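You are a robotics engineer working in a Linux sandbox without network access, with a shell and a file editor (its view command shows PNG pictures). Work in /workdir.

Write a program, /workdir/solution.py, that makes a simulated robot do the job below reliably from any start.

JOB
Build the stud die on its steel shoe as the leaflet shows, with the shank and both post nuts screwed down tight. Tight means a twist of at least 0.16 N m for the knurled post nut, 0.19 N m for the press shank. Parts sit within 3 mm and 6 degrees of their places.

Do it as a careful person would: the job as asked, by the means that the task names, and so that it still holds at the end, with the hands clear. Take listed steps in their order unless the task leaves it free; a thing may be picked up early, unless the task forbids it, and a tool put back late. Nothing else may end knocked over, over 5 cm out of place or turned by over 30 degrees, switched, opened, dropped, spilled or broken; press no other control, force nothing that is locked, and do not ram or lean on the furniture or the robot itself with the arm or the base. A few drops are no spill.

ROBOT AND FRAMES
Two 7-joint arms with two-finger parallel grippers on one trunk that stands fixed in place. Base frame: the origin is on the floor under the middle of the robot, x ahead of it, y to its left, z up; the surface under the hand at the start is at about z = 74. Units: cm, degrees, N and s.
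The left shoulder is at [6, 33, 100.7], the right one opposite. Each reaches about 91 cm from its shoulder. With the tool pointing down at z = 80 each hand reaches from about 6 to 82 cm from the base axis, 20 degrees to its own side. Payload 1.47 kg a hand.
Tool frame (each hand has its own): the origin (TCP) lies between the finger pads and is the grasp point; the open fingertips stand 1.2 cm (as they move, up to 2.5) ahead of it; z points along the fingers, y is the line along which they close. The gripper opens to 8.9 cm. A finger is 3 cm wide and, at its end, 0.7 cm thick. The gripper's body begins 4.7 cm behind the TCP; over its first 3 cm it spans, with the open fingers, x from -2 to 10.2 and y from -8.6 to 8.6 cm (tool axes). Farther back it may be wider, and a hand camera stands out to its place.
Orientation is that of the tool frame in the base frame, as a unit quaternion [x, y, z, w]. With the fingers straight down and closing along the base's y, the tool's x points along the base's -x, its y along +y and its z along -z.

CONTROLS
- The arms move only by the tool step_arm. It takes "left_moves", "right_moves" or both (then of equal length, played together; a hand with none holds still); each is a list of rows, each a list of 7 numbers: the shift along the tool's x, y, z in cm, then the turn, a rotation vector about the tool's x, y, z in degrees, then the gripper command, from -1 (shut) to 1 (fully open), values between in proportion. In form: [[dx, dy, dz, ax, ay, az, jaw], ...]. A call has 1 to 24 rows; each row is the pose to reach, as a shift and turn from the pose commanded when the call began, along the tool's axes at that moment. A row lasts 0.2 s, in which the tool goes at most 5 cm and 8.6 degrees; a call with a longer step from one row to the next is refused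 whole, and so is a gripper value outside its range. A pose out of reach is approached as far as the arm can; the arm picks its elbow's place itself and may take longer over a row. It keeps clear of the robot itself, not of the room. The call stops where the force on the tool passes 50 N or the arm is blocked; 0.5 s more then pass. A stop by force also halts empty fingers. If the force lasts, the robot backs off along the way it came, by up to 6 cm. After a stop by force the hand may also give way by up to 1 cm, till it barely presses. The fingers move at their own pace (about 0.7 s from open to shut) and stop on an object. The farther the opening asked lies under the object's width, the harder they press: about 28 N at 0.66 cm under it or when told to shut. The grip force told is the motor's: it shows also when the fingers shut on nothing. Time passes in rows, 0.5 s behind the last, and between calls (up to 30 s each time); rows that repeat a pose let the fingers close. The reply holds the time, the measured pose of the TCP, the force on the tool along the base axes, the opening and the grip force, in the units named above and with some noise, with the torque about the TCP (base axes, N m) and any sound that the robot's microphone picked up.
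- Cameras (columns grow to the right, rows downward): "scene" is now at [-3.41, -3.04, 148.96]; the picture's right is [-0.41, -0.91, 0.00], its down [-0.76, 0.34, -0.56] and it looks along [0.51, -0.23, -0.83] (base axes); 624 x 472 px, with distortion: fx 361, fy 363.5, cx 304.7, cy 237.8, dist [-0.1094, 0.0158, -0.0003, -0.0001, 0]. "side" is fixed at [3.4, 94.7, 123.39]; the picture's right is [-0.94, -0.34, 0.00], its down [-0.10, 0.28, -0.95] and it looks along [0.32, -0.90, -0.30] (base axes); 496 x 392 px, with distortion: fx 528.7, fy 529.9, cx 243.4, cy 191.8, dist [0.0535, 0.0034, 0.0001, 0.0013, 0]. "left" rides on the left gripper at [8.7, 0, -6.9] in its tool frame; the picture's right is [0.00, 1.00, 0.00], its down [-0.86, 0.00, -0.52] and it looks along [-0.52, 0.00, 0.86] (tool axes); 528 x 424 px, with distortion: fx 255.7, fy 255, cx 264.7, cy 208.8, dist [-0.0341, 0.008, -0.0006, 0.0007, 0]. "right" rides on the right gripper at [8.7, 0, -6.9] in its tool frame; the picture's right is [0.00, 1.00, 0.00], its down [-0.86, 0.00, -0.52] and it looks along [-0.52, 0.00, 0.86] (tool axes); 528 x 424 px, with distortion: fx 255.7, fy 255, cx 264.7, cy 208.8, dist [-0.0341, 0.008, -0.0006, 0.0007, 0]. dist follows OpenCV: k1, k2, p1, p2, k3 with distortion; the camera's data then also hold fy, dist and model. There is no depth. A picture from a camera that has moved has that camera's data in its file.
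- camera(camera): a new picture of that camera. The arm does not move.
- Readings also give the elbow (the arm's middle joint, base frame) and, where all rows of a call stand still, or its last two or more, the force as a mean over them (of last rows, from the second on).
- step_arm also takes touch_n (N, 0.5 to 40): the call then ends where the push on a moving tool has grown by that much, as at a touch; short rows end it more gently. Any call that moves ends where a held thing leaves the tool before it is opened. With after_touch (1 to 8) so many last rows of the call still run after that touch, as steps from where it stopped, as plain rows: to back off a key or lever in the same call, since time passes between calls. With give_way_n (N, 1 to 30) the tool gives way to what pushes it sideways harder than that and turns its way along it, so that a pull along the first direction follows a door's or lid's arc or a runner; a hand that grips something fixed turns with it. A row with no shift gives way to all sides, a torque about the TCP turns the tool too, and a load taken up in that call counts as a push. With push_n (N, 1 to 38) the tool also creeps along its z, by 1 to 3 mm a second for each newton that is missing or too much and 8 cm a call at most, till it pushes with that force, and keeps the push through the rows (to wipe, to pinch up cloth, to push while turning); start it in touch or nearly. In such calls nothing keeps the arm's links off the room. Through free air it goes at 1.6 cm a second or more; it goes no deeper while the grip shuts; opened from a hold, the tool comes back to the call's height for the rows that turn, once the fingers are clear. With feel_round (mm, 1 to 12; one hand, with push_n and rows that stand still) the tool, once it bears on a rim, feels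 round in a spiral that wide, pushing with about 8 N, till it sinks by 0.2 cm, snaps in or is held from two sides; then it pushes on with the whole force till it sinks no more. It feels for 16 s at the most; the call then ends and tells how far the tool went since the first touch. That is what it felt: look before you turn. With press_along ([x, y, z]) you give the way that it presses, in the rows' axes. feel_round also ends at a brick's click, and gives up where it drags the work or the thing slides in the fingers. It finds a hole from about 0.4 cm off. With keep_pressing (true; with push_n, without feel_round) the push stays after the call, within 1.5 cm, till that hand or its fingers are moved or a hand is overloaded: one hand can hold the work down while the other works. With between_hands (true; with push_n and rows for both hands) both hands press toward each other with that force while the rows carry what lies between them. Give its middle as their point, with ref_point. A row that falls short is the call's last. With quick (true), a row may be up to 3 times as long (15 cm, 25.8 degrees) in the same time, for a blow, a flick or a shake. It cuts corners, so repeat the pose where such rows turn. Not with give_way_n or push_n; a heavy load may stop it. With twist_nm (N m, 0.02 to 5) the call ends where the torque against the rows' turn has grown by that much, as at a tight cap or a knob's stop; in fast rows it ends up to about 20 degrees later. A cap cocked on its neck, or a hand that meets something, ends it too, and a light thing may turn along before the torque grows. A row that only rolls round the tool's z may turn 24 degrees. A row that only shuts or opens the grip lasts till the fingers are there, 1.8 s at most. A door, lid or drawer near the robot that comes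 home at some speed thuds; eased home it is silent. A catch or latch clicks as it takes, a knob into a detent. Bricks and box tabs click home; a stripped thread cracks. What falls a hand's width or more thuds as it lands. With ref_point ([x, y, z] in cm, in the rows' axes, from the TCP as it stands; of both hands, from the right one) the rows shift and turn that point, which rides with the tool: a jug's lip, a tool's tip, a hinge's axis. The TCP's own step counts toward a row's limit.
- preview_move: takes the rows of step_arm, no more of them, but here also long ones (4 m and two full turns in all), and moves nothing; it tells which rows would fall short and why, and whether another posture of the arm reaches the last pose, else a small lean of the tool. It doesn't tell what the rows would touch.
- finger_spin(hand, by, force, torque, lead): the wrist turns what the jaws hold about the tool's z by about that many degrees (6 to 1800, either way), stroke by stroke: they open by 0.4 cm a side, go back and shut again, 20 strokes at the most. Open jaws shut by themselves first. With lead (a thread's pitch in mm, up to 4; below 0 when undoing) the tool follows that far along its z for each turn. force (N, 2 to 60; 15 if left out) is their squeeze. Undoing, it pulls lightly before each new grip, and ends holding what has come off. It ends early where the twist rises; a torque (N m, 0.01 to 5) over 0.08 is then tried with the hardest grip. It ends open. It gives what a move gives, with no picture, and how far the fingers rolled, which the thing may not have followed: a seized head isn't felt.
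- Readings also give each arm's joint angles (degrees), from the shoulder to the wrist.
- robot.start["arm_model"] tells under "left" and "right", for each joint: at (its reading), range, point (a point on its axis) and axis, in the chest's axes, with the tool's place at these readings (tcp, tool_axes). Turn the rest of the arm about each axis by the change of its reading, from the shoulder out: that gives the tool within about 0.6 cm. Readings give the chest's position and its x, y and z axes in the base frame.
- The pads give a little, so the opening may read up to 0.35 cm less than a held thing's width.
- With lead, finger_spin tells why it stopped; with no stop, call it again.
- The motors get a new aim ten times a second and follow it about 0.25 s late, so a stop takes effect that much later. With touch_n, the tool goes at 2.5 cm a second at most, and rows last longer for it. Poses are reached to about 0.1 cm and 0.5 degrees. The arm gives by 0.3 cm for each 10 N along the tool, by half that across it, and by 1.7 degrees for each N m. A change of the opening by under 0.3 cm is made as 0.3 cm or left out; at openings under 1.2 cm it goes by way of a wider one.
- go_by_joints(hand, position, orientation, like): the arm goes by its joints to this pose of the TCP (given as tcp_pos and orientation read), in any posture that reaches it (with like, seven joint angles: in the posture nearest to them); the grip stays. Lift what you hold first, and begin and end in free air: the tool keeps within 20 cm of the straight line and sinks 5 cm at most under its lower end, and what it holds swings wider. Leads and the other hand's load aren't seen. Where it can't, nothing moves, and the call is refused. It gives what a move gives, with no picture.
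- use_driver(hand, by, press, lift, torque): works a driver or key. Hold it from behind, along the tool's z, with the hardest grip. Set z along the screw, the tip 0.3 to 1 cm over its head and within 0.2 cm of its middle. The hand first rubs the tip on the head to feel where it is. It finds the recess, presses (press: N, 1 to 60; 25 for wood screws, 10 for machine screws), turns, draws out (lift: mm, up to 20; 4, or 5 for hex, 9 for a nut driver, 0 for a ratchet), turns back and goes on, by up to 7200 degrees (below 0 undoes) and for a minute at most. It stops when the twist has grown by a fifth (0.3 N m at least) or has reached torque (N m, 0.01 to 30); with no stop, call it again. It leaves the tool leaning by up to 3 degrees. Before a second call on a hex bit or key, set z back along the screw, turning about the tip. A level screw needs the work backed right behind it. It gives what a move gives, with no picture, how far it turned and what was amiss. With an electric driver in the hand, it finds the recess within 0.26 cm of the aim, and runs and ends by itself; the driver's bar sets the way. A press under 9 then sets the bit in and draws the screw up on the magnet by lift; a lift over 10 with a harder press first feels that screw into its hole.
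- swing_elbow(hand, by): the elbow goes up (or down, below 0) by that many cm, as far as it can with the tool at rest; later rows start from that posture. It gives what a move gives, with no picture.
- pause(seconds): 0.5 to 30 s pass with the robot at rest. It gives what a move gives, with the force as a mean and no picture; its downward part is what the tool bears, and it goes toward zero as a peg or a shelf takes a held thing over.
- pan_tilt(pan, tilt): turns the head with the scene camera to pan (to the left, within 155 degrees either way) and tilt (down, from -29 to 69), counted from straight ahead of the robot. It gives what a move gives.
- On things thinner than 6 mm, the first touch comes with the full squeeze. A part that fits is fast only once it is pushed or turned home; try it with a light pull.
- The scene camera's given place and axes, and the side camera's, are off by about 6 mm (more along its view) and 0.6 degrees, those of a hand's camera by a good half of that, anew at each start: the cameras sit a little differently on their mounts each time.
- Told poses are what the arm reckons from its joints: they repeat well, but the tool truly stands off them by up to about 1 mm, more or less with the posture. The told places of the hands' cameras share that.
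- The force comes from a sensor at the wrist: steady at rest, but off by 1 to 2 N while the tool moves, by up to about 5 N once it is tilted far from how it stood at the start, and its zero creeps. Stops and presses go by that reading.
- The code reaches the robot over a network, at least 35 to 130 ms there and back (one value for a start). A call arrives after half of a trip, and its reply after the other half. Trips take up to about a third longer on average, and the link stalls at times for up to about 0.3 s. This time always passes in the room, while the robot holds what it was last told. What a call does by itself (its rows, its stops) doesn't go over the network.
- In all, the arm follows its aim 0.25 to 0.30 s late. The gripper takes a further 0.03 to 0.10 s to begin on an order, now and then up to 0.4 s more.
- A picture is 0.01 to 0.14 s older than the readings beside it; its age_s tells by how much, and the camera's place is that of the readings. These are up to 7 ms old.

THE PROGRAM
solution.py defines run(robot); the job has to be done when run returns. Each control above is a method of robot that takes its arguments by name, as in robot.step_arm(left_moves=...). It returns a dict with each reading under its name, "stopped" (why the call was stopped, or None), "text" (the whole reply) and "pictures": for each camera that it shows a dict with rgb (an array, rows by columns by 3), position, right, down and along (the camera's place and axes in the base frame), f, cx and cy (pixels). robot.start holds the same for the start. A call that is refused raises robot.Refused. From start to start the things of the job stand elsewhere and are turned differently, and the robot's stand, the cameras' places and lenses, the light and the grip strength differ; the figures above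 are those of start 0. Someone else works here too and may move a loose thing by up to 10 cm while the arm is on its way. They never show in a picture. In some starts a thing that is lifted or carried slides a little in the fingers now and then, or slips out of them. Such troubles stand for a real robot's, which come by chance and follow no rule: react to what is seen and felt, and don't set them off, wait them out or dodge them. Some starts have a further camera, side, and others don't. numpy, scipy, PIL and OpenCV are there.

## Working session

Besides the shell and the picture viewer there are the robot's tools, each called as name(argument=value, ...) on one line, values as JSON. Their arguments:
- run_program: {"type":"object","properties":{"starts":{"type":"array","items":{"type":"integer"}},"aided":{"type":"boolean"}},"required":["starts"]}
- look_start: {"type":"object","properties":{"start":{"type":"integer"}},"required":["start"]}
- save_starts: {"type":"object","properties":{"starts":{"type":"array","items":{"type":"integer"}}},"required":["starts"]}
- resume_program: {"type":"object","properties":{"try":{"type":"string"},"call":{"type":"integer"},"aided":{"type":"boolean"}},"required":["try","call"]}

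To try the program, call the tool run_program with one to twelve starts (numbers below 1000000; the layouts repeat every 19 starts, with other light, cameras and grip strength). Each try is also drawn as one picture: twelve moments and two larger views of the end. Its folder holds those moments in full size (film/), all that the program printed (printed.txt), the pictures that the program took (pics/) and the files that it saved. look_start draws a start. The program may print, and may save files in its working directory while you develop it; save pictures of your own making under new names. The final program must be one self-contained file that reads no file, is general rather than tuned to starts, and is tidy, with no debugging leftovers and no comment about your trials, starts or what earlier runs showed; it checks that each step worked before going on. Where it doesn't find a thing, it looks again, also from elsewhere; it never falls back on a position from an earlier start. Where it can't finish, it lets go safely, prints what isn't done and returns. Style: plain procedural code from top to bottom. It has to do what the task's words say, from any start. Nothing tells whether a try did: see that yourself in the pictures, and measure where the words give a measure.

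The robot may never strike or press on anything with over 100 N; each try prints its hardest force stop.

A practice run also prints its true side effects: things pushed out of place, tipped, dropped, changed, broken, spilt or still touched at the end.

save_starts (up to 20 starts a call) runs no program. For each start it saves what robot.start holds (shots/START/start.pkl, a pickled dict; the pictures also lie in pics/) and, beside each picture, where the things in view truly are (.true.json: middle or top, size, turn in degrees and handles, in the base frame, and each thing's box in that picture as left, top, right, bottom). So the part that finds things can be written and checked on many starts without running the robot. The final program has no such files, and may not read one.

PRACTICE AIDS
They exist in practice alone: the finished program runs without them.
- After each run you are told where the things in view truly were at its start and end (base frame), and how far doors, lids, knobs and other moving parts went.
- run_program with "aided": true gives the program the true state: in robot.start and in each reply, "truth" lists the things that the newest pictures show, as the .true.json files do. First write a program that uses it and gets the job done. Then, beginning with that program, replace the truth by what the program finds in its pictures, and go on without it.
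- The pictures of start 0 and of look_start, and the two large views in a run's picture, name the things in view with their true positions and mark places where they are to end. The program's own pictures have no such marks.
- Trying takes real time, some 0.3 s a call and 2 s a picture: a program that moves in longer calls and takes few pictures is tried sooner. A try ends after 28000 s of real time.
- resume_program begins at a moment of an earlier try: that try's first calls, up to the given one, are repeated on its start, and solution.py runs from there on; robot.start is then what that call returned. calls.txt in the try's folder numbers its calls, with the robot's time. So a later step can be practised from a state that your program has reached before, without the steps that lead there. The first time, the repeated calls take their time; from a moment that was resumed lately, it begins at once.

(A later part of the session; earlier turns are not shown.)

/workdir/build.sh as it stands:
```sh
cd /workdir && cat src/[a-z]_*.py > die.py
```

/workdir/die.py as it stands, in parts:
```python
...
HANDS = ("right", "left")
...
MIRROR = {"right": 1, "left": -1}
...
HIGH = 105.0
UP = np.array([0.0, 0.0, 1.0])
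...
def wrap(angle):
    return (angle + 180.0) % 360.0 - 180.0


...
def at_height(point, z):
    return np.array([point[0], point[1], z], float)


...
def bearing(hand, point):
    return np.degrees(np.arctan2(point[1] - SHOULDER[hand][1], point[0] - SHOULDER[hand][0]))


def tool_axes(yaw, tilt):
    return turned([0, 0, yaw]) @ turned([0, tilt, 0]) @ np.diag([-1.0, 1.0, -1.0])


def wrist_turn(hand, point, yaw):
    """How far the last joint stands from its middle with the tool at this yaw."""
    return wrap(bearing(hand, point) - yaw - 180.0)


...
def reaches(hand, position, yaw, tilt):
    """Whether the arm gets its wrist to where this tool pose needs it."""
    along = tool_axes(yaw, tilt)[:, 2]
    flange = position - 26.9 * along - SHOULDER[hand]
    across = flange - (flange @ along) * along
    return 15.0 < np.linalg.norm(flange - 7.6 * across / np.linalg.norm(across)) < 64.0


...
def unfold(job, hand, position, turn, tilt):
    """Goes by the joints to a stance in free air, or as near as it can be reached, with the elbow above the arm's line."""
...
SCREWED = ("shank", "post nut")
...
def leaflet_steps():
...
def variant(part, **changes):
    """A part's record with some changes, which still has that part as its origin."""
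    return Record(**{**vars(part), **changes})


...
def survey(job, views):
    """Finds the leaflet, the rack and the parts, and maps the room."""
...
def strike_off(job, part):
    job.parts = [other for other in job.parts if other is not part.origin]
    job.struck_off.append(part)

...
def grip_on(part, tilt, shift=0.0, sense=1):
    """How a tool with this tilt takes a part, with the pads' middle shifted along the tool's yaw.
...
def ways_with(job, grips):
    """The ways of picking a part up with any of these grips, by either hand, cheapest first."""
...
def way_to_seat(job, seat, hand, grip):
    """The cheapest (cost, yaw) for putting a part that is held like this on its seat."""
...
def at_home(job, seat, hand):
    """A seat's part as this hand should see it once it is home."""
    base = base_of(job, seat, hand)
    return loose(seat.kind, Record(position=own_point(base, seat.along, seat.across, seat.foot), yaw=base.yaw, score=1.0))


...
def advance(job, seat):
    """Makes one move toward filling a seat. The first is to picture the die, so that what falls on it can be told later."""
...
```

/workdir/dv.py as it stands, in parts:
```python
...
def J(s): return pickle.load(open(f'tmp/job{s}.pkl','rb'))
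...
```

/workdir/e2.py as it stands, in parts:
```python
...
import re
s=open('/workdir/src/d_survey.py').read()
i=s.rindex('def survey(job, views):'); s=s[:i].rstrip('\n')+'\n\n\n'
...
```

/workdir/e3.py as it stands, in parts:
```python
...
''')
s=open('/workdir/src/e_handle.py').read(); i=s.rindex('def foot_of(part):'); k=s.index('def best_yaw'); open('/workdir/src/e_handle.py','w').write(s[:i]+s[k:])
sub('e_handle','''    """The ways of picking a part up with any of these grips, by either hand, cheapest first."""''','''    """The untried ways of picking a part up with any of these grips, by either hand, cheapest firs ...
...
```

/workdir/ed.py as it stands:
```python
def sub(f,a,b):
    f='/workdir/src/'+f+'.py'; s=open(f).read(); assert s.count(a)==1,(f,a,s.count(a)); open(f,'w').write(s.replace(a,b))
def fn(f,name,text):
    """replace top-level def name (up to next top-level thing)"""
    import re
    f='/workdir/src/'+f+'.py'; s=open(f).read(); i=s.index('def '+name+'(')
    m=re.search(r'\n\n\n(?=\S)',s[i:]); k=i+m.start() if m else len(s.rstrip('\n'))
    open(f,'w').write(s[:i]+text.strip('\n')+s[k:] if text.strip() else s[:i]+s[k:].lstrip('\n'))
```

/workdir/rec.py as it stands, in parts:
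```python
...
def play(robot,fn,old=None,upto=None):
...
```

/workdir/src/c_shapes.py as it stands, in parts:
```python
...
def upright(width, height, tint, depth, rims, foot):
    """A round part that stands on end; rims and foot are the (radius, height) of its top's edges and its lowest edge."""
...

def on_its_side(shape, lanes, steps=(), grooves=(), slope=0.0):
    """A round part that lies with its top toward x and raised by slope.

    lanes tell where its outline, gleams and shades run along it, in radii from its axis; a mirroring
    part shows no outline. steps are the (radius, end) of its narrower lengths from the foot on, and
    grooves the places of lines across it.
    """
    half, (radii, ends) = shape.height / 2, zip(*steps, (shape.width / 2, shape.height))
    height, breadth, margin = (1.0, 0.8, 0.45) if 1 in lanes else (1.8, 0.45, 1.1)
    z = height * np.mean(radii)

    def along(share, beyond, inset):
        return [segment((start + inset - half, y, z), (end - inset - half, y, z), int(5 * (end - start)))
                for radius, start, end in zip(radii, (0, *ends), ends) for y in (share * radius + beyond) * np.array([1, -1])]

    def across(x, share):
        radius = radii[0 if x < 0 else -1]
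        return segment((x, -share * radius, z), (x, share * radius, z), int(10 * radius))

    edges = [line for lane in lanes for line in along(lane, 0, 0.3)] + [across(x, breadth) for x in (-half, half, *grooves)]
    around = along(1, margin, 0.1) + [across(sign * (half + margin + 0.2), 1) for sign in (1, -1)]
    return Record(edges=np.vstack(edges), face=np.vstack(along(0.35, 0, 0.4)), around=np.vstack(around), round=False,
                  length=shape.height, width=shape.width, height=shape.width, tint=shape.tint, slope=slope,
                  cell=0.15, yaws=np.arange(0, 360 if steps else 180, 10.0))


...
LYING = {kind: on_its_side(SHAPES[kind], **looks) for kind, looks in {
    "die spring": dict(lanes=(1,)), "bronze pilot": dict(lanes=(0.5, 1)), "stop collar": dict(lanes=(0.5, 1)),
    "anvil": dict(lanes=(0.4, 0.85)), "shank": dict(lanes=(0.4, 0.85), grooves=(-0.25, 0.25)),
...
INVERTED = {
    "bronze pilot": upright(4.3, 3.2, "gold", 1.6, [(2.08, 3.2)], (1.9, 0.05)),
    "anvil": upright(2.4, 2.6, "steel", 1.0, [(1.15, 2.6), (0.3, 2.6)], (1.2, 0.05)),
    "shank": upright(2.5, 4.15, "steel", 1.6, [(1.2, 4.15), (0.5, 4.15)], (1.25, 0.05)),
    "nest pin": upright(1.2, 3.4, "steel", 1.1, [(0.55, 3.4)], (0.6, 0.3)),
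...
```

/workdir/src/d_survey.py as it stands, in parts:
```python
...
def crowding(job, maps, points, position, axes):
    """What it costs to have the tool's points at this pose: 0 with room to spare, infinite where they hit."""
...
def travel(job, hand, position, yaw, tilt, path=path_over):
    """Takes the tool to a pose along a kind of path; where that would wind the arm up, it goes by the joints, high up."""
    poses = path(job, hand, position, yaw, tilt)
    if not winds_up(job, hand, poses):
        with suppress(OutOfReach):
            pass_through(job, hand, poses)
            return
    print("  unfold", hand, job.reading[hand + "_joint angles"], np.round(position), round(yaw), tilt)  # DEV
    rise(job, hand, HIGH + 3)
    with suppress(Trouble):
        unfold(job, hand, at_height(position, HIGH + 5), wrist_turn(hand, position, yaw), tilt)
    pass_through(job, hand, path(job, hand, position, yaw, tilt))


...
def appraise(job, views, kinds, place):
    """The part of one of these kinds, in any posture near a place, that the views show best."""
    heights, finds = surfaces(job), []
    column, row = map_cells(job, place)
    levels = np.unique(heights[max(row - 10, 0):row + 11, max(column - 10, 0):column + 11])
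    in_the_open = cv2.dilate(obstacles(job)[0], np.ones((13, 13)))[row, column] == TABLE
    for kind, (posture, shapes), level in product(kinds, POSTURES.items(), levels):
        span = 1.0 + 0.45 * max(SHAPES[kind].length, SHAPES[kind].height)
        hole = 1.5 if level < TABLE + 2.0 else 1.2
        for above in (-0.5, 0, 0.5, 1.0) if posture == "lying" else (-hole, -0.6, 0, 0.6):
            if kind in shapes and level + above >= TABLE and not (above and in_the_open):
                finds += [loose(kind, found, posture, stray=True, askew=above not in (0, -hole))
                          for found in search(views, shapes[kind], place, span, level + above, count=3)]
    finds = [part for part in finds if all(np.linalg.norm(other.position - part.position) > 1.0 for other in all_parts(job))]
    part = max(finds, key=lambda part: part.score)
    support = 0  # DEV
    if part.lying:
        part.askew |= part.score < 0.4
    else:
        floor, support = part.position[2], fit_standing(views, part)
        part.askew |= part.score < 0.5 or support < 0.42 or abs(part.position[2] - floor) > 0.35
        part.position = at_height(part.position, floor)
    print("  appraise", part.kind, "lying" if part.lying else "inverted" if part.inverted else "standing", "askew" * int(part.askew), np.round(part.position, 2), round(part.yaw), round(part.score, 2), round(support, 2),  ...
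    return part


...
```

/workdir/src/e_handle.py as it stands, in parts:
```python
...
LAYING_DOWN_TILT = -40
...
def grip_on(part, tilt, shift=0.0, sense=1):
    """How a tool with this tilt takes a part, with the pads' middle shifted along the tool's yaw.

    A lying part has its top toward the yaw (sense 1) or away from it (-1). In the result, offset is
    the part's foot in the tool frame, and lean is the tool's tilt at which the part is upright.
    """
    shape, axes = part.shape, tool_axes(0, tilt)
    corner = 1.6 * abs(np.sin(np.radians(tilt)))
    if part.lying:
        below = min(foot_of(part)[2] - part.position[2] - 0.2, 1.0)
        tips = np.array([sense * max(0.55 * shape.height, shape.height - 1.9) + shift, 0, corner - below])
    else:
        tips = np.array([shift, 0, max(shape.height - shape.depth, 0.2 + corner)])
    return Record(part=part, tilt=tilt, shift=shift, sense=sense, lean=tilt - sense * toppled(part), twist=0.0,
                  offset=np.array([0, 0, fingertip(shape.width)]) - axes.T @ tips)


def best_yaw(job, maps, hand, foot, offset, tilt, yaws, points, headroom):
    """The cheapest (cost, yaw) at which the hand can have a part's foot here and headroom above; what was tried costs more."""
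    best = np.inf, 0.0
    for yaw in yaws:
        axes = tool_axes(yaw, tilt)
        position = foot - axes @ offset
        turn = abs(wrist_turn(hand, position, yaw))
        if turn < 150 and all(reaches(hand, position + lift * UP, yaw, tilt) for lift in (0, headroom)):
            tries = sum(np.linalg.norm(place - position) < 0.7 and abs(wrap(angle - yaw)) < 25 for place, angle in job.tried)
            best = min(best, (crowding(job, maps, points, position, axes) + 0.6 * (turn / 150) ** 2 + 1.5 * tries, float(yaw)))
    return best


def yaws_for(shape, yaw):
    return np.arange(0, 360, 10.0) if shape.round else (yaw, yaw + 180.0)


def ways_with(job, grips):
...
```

View /workdir/tmp/m.png

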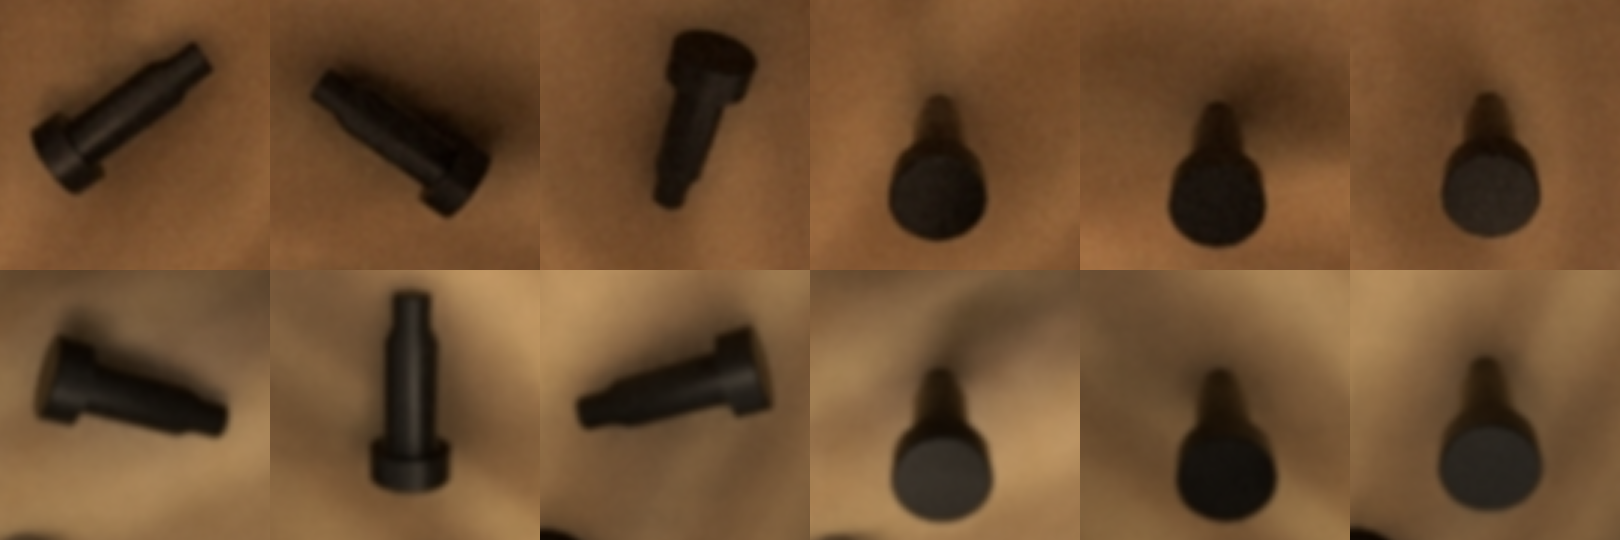

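```bash
cd /workdir; cat ed.py
python - <<'E'
from ed import sub,fn
c='src/c_shapes.py'; d='src/d_survey.py'; e='src/e_handle.py'
sub(c,'''"bronze pilot": dict(lanes=(0.5, 1)), "stop collar": dict(lanes=(0.5, 1)),''','''"bronze pilot": dict(lanes=(0.25,), clear=0.33), "stop collar": dict(lanes=(0.25,)),''')
sub(c,"def on_its_side(shape, lanes, steps=(), grooves=(), slope=0.0):","def on_its_side(shape, lanes, steps=(), grooves=(), slope=0.0, clear=0.4):")
sub(c,'''    grooves the places of lines across it.
''','''    grooves the places of lines across it. From a score of clear on, it counts as seen.
''')
sub(c,"tint=shape.tint, slope=slope,\n","tint=shape.tint, slope=slope, clear=clear,\n")
sub(c,'''[(2.08, 3.2)], (1.9, 0.05)),
    "anvil": upright(2.4, 2.6, "steel", 1.0, [(1.15, 2.6), (0.3, 2.6)], (1.2, 0.05)),
''','''[(2.04, 3.17)], (1.9, 0.05)),
''')
sub(c,"[(1.2, 4.15), (0.5, 4.15)]","[(1.245, 4.145), (0.548, 4.085)]")
sub(d,"part = max(finds, key=lambda part: part.score)\n","part = max(finds, key=lambda part: part.score + 0.15 * part.lying)\n")
sub(d,"part.askew |= part.score < 0.4\n","part.askew |= part.score < part.looks.clear\n")
sub(d,"part.askew |= part.score < 0.5 or support < 0.42 or abs","part.askew |= part.score < 0.5 or part.score + support < 1.0 or abs")
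sub(d,'''    with suppress(Trouble):
        unfold(job, hand, at_height(position, HIGH + 5), wrist_turn(hand, position, yaw), tilt)
''','''    for turn, lean in ((wrist_turn(hand, position, yaw), tilt), (0, 0)):
        with suppress(Trouble):
            unfold(job, hand, at_height(position, HIGH + 5), turn, lean)
            break
''')
sub(e,'''    else:
        tips = np.array([shift, 0, max(''','''    elif tilt == LAYING_DOWN_TILT:
        tips = np.array([min(shape.width / 2 - 1.45, 0.0), 0, 0.2 + corner])
    else:
        tips = np.array([shift, 0, max(''')
fn(e,'best_yaw','''def best_yaw(job, maps, hand, foot, offset, tilt, yaws, points, headroom):
    """The cheapest (cost, yaw) at which the hand can have a part's foot here and headroom above.

    It costs to turn the wrist far, to bend it backward or to have it before the trunk, and to try the same again.
    """
    best = np.inf, 0.0
    for yaw in yaws:
        axes = tool_axes(yaw, tilt)
        position = foot - axes @ offset
        turn = abs(wrist_turn(hand, position, yaw))
        if turn < 150 and all(reaches(hand, position + lift * UP, yaw, tilt) for lift in (0, headroom)):
            backward, inward = tilt * np.cos(np.radians(turn)), MIRROR[hand] * bearing(hand, position - 26.9 * axes[:, 2])
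            strain = 0.6 * (turn / 150) ** 2 + 0.1 * max(backward - 15, 0) + 0.2 * max(inward - 55, 0)
            tries = sum(np.linalg.norm(place - position) < 0.7 and abs(wrap(angle - yaw)) < 25 for place, angle in job.tried)
            best = min(best, (crowding(job, maps, points, position, axes) + strain + 1.5 * tries, float(yaw)))
    return best
''')
E
sh build.sh; cat t10.py; cat rp.py
```

```text
def sub(f,a,b):
    f='/workdir/src/'+f+'.py'; s=open(f).read(); assert s.count(a)==1,(f,a,s.count(a)); open(f,'w').write(s.replace(a,b))
def fn(f,name,text):
    """replace top-level def name (up to next top-level thing)"""
    import re
    f='/workdir/src/'+f+'.py'; s=open(f).read(); i=s.index('def '+name+'(')
    m=re.search(r'\n\n\n(?=\S)',s[i:]); k=i+m.start() if m else len(s.rstrip('\n'))
    open(f,'w').write(s[:i]+text.strip('\n')+s[k:] if text.strip() else s[:i]+s[k:].lstrip('\n'))
from dv import *
import die,time,sys
def take(j,w): o.append('') if 0 else None; j.held=w.grip; j.way=w
def put_on_table(j,h,put,y,t):
    g=j.held; o.append('%s %s:%s%d,%.1f/%.0f'%('LAY' if put.lying else 'STAND',g.part.kind.split()[-1][:4],h[0],g.tilt,g.shift,j.way.cost)); vars(g.part).update(vars(put)); j.held=None
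def fit_part(j,h,seat,y):
    g=j.held; p=g.part; c=j.way.cost; c2=way_to_seat(j,seat,h,g)[0]; j.parts.remove(p); p.position=own_point(j.shoe,seat.along,seat.across,seat.foot); p.yaw=j.shoe.yaw; seat.part=p; j.held=None
    if c>2.6 or c2>3.2 or g.shift: o.append('%s:%s%d,%.1f/%.0f+%.0f'%(seat.kind.split()[-1][:4],h[0],g.tilt,g.shift,c,c2))
def read_ends(j,p): p.read=True; p.yaw+=180*(s%2)
die.take,die.put_on_table,die.fit_part,die.read_ends=take,put_on_table,fit_part,read_ends
for s in map(int,sys.argv[1:]):
    j=J(s); t=time.time(); j.seats=leaflet_steps(); j.corner=j.shoe.position[:2]-(55,75); j.shoe_for={h:j.shoe for h in HANDS}; j.held=None
    find_leaflet(j,j.views); survey(j,j.views); chart_room(j,j.views); o=[]
    try:
        for seat in j.seats:
            for k in range(4):
                advance(j,seat)
                if seat.part: break
            else: o.append('LOOP')
    except Trouble as e: o.append('TROUBLE '+str(e))
    print(s,' '.join(o),round(time.time()-t))
"""replay a run offline with the code that ran it (or current die.py)"""
import sys,rec,io,contextlib,importlib.util,glob,numpy as np
def replay(run,quiet=True,code=None):
    d=glob.glob(f'runs/{run}*')[0]
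    import die
    if not code:
        import types; die=types.ModuleType('old'); exec(open(d+'/code.txt').read(),die.__dict__)
    die.VIEWS=[]
    with contextlib.redirect_stdout(io.StringIO() if quiet else sys.stdout):
        try: die.run(rec.Tape(None,d+'/log.pkl'))
        except (rec.End,Exception) as e: err=repr(e)
        else: err=None
    print('replay',run,err); return die.JOB,die.VIEWSTraceback (most recent call last):
  File "<stdin>", line 3, in <module>
  File "/workdir/ed.py", line 2, in sub
    f='/workdir/src/'+f+'.py'; s=open(f).read(); assert s.count(a)==1,(f,a,s.count(a)); open(f,'w').write(s.replace(a,b))
                                 ~~~~^^^
FileNotFoundError: [Errno 2] No such file or directory: '/workdir/src/src/c_shapes.py.py'
```

```bash
cd /workdir
python - <<'E'
from ed import sub,fn
c='c_shapes'; d='d_survey'; e='e_handle'
sub(c,'''"bronze pilot": dict(lanes=(0.5, 1)), "stop collar": dict(lanes=(0.5, 1)),''','''"bronze pilot": dict(lanes=(0.25,), clear=0.33), "stop collar": dict(lanes=(0.25,)),''')
sub(c,"def on_its_side(shape, lanes, steps=(), grooves=(), slope=0.0):","def on_its_side(shape, lanes, steps=(), grooves=(), slope=0.0, clear=0.4):")
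sub(c,'''    grooves the places of lines across it.
''','''    grooves the places of lines across it. From a score of clear on, it counts as seen.
''')
sub(c,"tint=shape.tint, slope=slope,\n","tint=shape.tint, slope=slope, clear=clear,\n")
sub(c,'''[(2.08, 3.2)], (1.9, 0.05)),
    "anvil": upright(2.4, 2.6, "steel", 1.0, [(1.15, 2.6), (0.3, 2.6)], (1.2, 0.05)),
''','''[(2.04, 3.17)], (1.9, 0.05)),
''')
sub(c,"[(1.2, 4.15), (0.5, 4.15)]","[(1.245, 4.145), (0.548, 4.085)]")
sub(d,"part = max(finds, key=lambda part: part.score)\n","part = max(finds, key=lambda part: part.score + 0.15 * part.lying)\n")
sub(d,"part.askew |= part.score < 0.4\n","part.askew |= part.score < part.looks.clear\n")
sub(d,"part.askew |= part.score < 0.5 or support < 0.42 or abs","part.askew |= part.score < 0.5 or part.score + support < 1.0 or abs")
sub(d,'''    with suppress(Trouble):
        unfold(job, hand, at_height(position, HIGH + 5), wrist_turn(hand, position, yaw), tilt)
''','''    for turn, lean in ((wrist_turn(hand, position, yaw), tilt), (0, 0)):
        with suppress(Trouble):
            unfold(job, hand, at_height(position, HIGH + 5), turn, lean)
            break
''')
sub(e,'''    else:
        tips = np.array([shift, 0, max(''','''    elif tilt == LAYING_DOWN_TILT:
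        tips = np.array([min(shape.width / 2 - 1.45, 0.0), 0, 0.2 + corner])
    else:
        tips = np.array([shift, 0, max(''')
fn(e,'best_yaw','''def best_yaw(job, maps, hand, foot, offset, tilt, yaws, points, headroom):
    """The cheapest (cost, yaw) at which the hand can have a part's foot here and headroom above.

    It costs to turn the wrist far, to bend it backward or to have it before the trunk, and to try the same again.
    """
    best = np.inf, 0.0
    for yaw in yaws:
        axes = tool_axes(yaw, tilt)
        position = foot - axes @ offset
        turn = abs(wrist_turn(hand, position, yaw))
        if turn < 150 and all(reaches(hand, position + lift * UP, yaw, tilt) for lift in (0, headroom)):
            backward, inward = tilt * np.cos(np.radians(turn)), MIRROR[hand] * bearing(hand, position - 26.9 * axes[:, 2])
            strain = 0.6 * (turn / 150) ** 2 + 0.1 * max(backward - 15, 0) + 0.2 * max(inward - 55, 0)
            tries = sum(np.linalg.norm(place - position) < 0.7 and abs(wrap(angle - yaw)) < 25 for place, angle in job.tried)
            best = min(best, (crowding(job, maps, points, position, axes) + strain + 1.5 * tries, float(yaw)))
    return best
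''')
E
sh build.sh
cat > t10.py <<'E'
from dv import *
import die,time,sys,io,contextlib
def take(j,w): j.held=w.grip; j.way=w; strike_off(j,w.grip.part)
def put_on_table(j,h,after,p,y,t):
    g=j.held; o.append('%s %s:%s%d,%.1f/%.0f'%('LAY' if after.lying else 'STAND',g.part.kind.split()[-1][:4],h[0],g.tilt,g.shift,j.way.cost)); after.unsettled=False; j.parts.append(after); j.held=None
def fit_part(j,h,seat,y):
    g=j.held; c=j.way.cost; c2=way_to_seat(j,seat,h,g)[0]; seat.part=at_home(j,seat,h); j.held=None
    if c>2.6 or c2>3.2 or g.shift: o.append('%s:%s%d,%.1f/%.0f+%.0f'%(seat.kind.split()[-1][:4],h[0],g.tilt,g.shift,c,c2))
def read_ends(j,p,w): p.read=True; p.yaw+=180*(s%2)
die.take,die.put_on_table,die.fit_part,die.read_ends=take,put_on_table,fit_part,read_ends
for s in map(int,sys.argv[1:]):
    j=J(s); t=time.time(); j.seats=leaflet_steps(); j.shoe_for={h:j.shoe for h in HANDS}; j.held=None; j.parts=[]
    j.die_views,j.struck_off,j.tried,j.letdowns=[1],[],[],[]
    with contextlib.redirect_stdout(io.StringIO()): survey(j,j.views)
    o=[]
    try:
        for seat in j.seats:
            for k in range(5):
                advance(j,seat)
                if seat.part: break
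            else: o.append('LOOP')
    except Exception as e: o.append('TROUBLE '+repr(e))
    print(s,' '.join(o),round(time.time()-t))
E
nproc; (python t10.py 19 20 21 22 23 24 25 26 27 28 > tmp/o1 2>&1 &) ; python t10.py 29 30 31 32 33 34 35 36 37; sleep 20; cat tmp/o1
```

```text
2
29 STAND coll:r0,-0.9/2 LAY shan:r0,0.0/0 STAND shan:r50,0.0/4 26
30 LAY shan:r0,0.0/0 STAND shan:r50,0.0/4 24
31 LAY shan:r0,0.0/0 STAND shan:r50,0.0/4 23
32 LAY shan:r0,0.0/0 STAND shan:r50,0.0/4 25
33 plat:r10,1.5/6+0 plat:r10,0.0/5+0 LAY shan:r0,0.0/0 STAND shan:r50,0.0/4 28
34 STAND coll:r0,-0.9/2 LAY shan:r0,0.0/0 STAND shan:r50,0.0/4 32
35 pin:r20,0.0/3+1 LAY shan:r0,0.0/0 STAND shan:r50,0.0/4 25
36 LAY shan:r0,0.0/0 STAND shan:r50,0.0/4 21
37 LAY shan:r0,0.0/1 STAND shan:r50,0.0/4 30
```

```bash
cd /workdir; cat tmp/o1; cat > t33.py <<'E'
from dv import *
import io,contextlib
for s in range(19,38):
    j=J(s); j.seats=leaflet_steps(); j.shoe_for={h:j.shoe for h in HANDS}; j.held=None; j.parts=[]; j.tried=[]
    with contextlib.redirect_stdout(io.StringIO()): survey(j,j.views)
    p=[p for p in j.parts if p.kind=='shank'][0]; j.parts=[q for q in j.parts if q.kind in SCREWED]; o=[]
    for y in (0,180):
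        q=variant(p,yaw=p.yaw+y); w=ways_with(j,[grip_on(q,50)])
        o.append('turn %4d '%wrist_turn('right',p.position,q.yaw)+('%s %.1f'%(w[0].hand[0],w[0].cost) if w else '-    '))
    print(s,p.position[:2].round(),o)
E
python t33.py
```

```text
19 coll:r10,0.0/3+1 LAY shan:r0,0.0/0 STAND shan:r50,0.0/4 25
20 LAY shan:r10,0.0/2 STAND shan:r50,0.0/4 23
21 LAY shan:r0,0.0/0 STAND shan:r50,0.0/4 23
22 STAND coll:r0,-0.9/2 LAY shan:r0,0.0/0 STAND shan:r50,0.0/4 26
23 LAY shan:r0,0.0/0 STAND shan:r50,0.0/4 26
24 STAND coll:l-30,0.0/4 LAY shan:r0,0.0/0 STAND shan:r50,0.0/4 28
25 STAND anvi:r-15,0.0/2 LAY shan:r0,0.0/0 STAND shan:r50,0.0/4 29
26 anvi:r10,0.0/4+0 pin:r20,0.0/3+1 STAND shan:r50,0.0/4 24
27 plat:r0,0.0/3+0 LAY shan:r0,0.0/0 STAND shan:r50,0.0/4 28
28 STAND pin:l0,0.0/1 STAND pin:l0,0.0/1 coll:l20,0.0/3+1 STAND spri:r30,0.0/3 STAND shan:r50,0.0/4 26
19 [ 61. -62.] ['turn  151 -    ', 'turn  -28 r 6.9']
20 [ 67. -36.] ['turn   47 r 5.9', 'turn -132 -    ']
21 [ 41. -71.] ['turn  -26 r 6.9', 'turn  153 -    ']
22 [ 39. -33.] ['turn    9 l 11.1', 'turn -170 -    ']
23 [ 43. -36.] ['turn  134 r 7.7', 'turn  -45 r 5.9']
24 [ 75. -40.] ['turn  174 -    ', 'turn   -5 r 7.5']
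25 [ 41. -49.] ['turn   15 -    ', 'turn -164 -    ']
26 [ 51. -44.] ['turn  116 r 4.4', 'turn  -63 r 7.2']
27 [ 40. -54.] ['turn  128 r 4.5', 'turn  -51 r 5.5']
28 [ 50. -28.] ['turn   86 r 4.2', 'turn  -93 r 4.2']
29 [ 61. -67.] ['turn  138 -    ', 'turn  -41 r 6.2']
30 [ 31. -30.] ['turn -173 -    ', 'turn    6 l 11.5']
31 [ 53. -57.] ['turn   -6 r 7.5', 'turn  173 -    ']
32 [ 63. -49.] ['turn  104 r 6.8', 'turn  -75 r 4.2']
33 [ 38. -54.] ['turn  126 r 4.4', 'turn  -53 r 5.4']
34 [ 50. -40.] ['turn  111 r 4.9', 'turn  -68 r 4.2']
35 [ 57. -47.] ['turn   94 r 4.2', 'turn  -85 -    ']
36 [ 72. -14.] ['turn   56 -    ', 'turn -123 -    ']
37 [ 51. -38.] ['turn  123 -    ', 'turn  -56 r 5.2']
```

```bash
cd /workdir; cat > solution.py <<'E'
import sys; sys.path.insert(0,'/workdir')
import rec, die
def run(robot):
    rec.play(robot, die.run)
E
df -h . | tail -1; du -sh runs
```

```text
/dev/vda        252G  8.0G   74G  10% /
3.8G	runs
```

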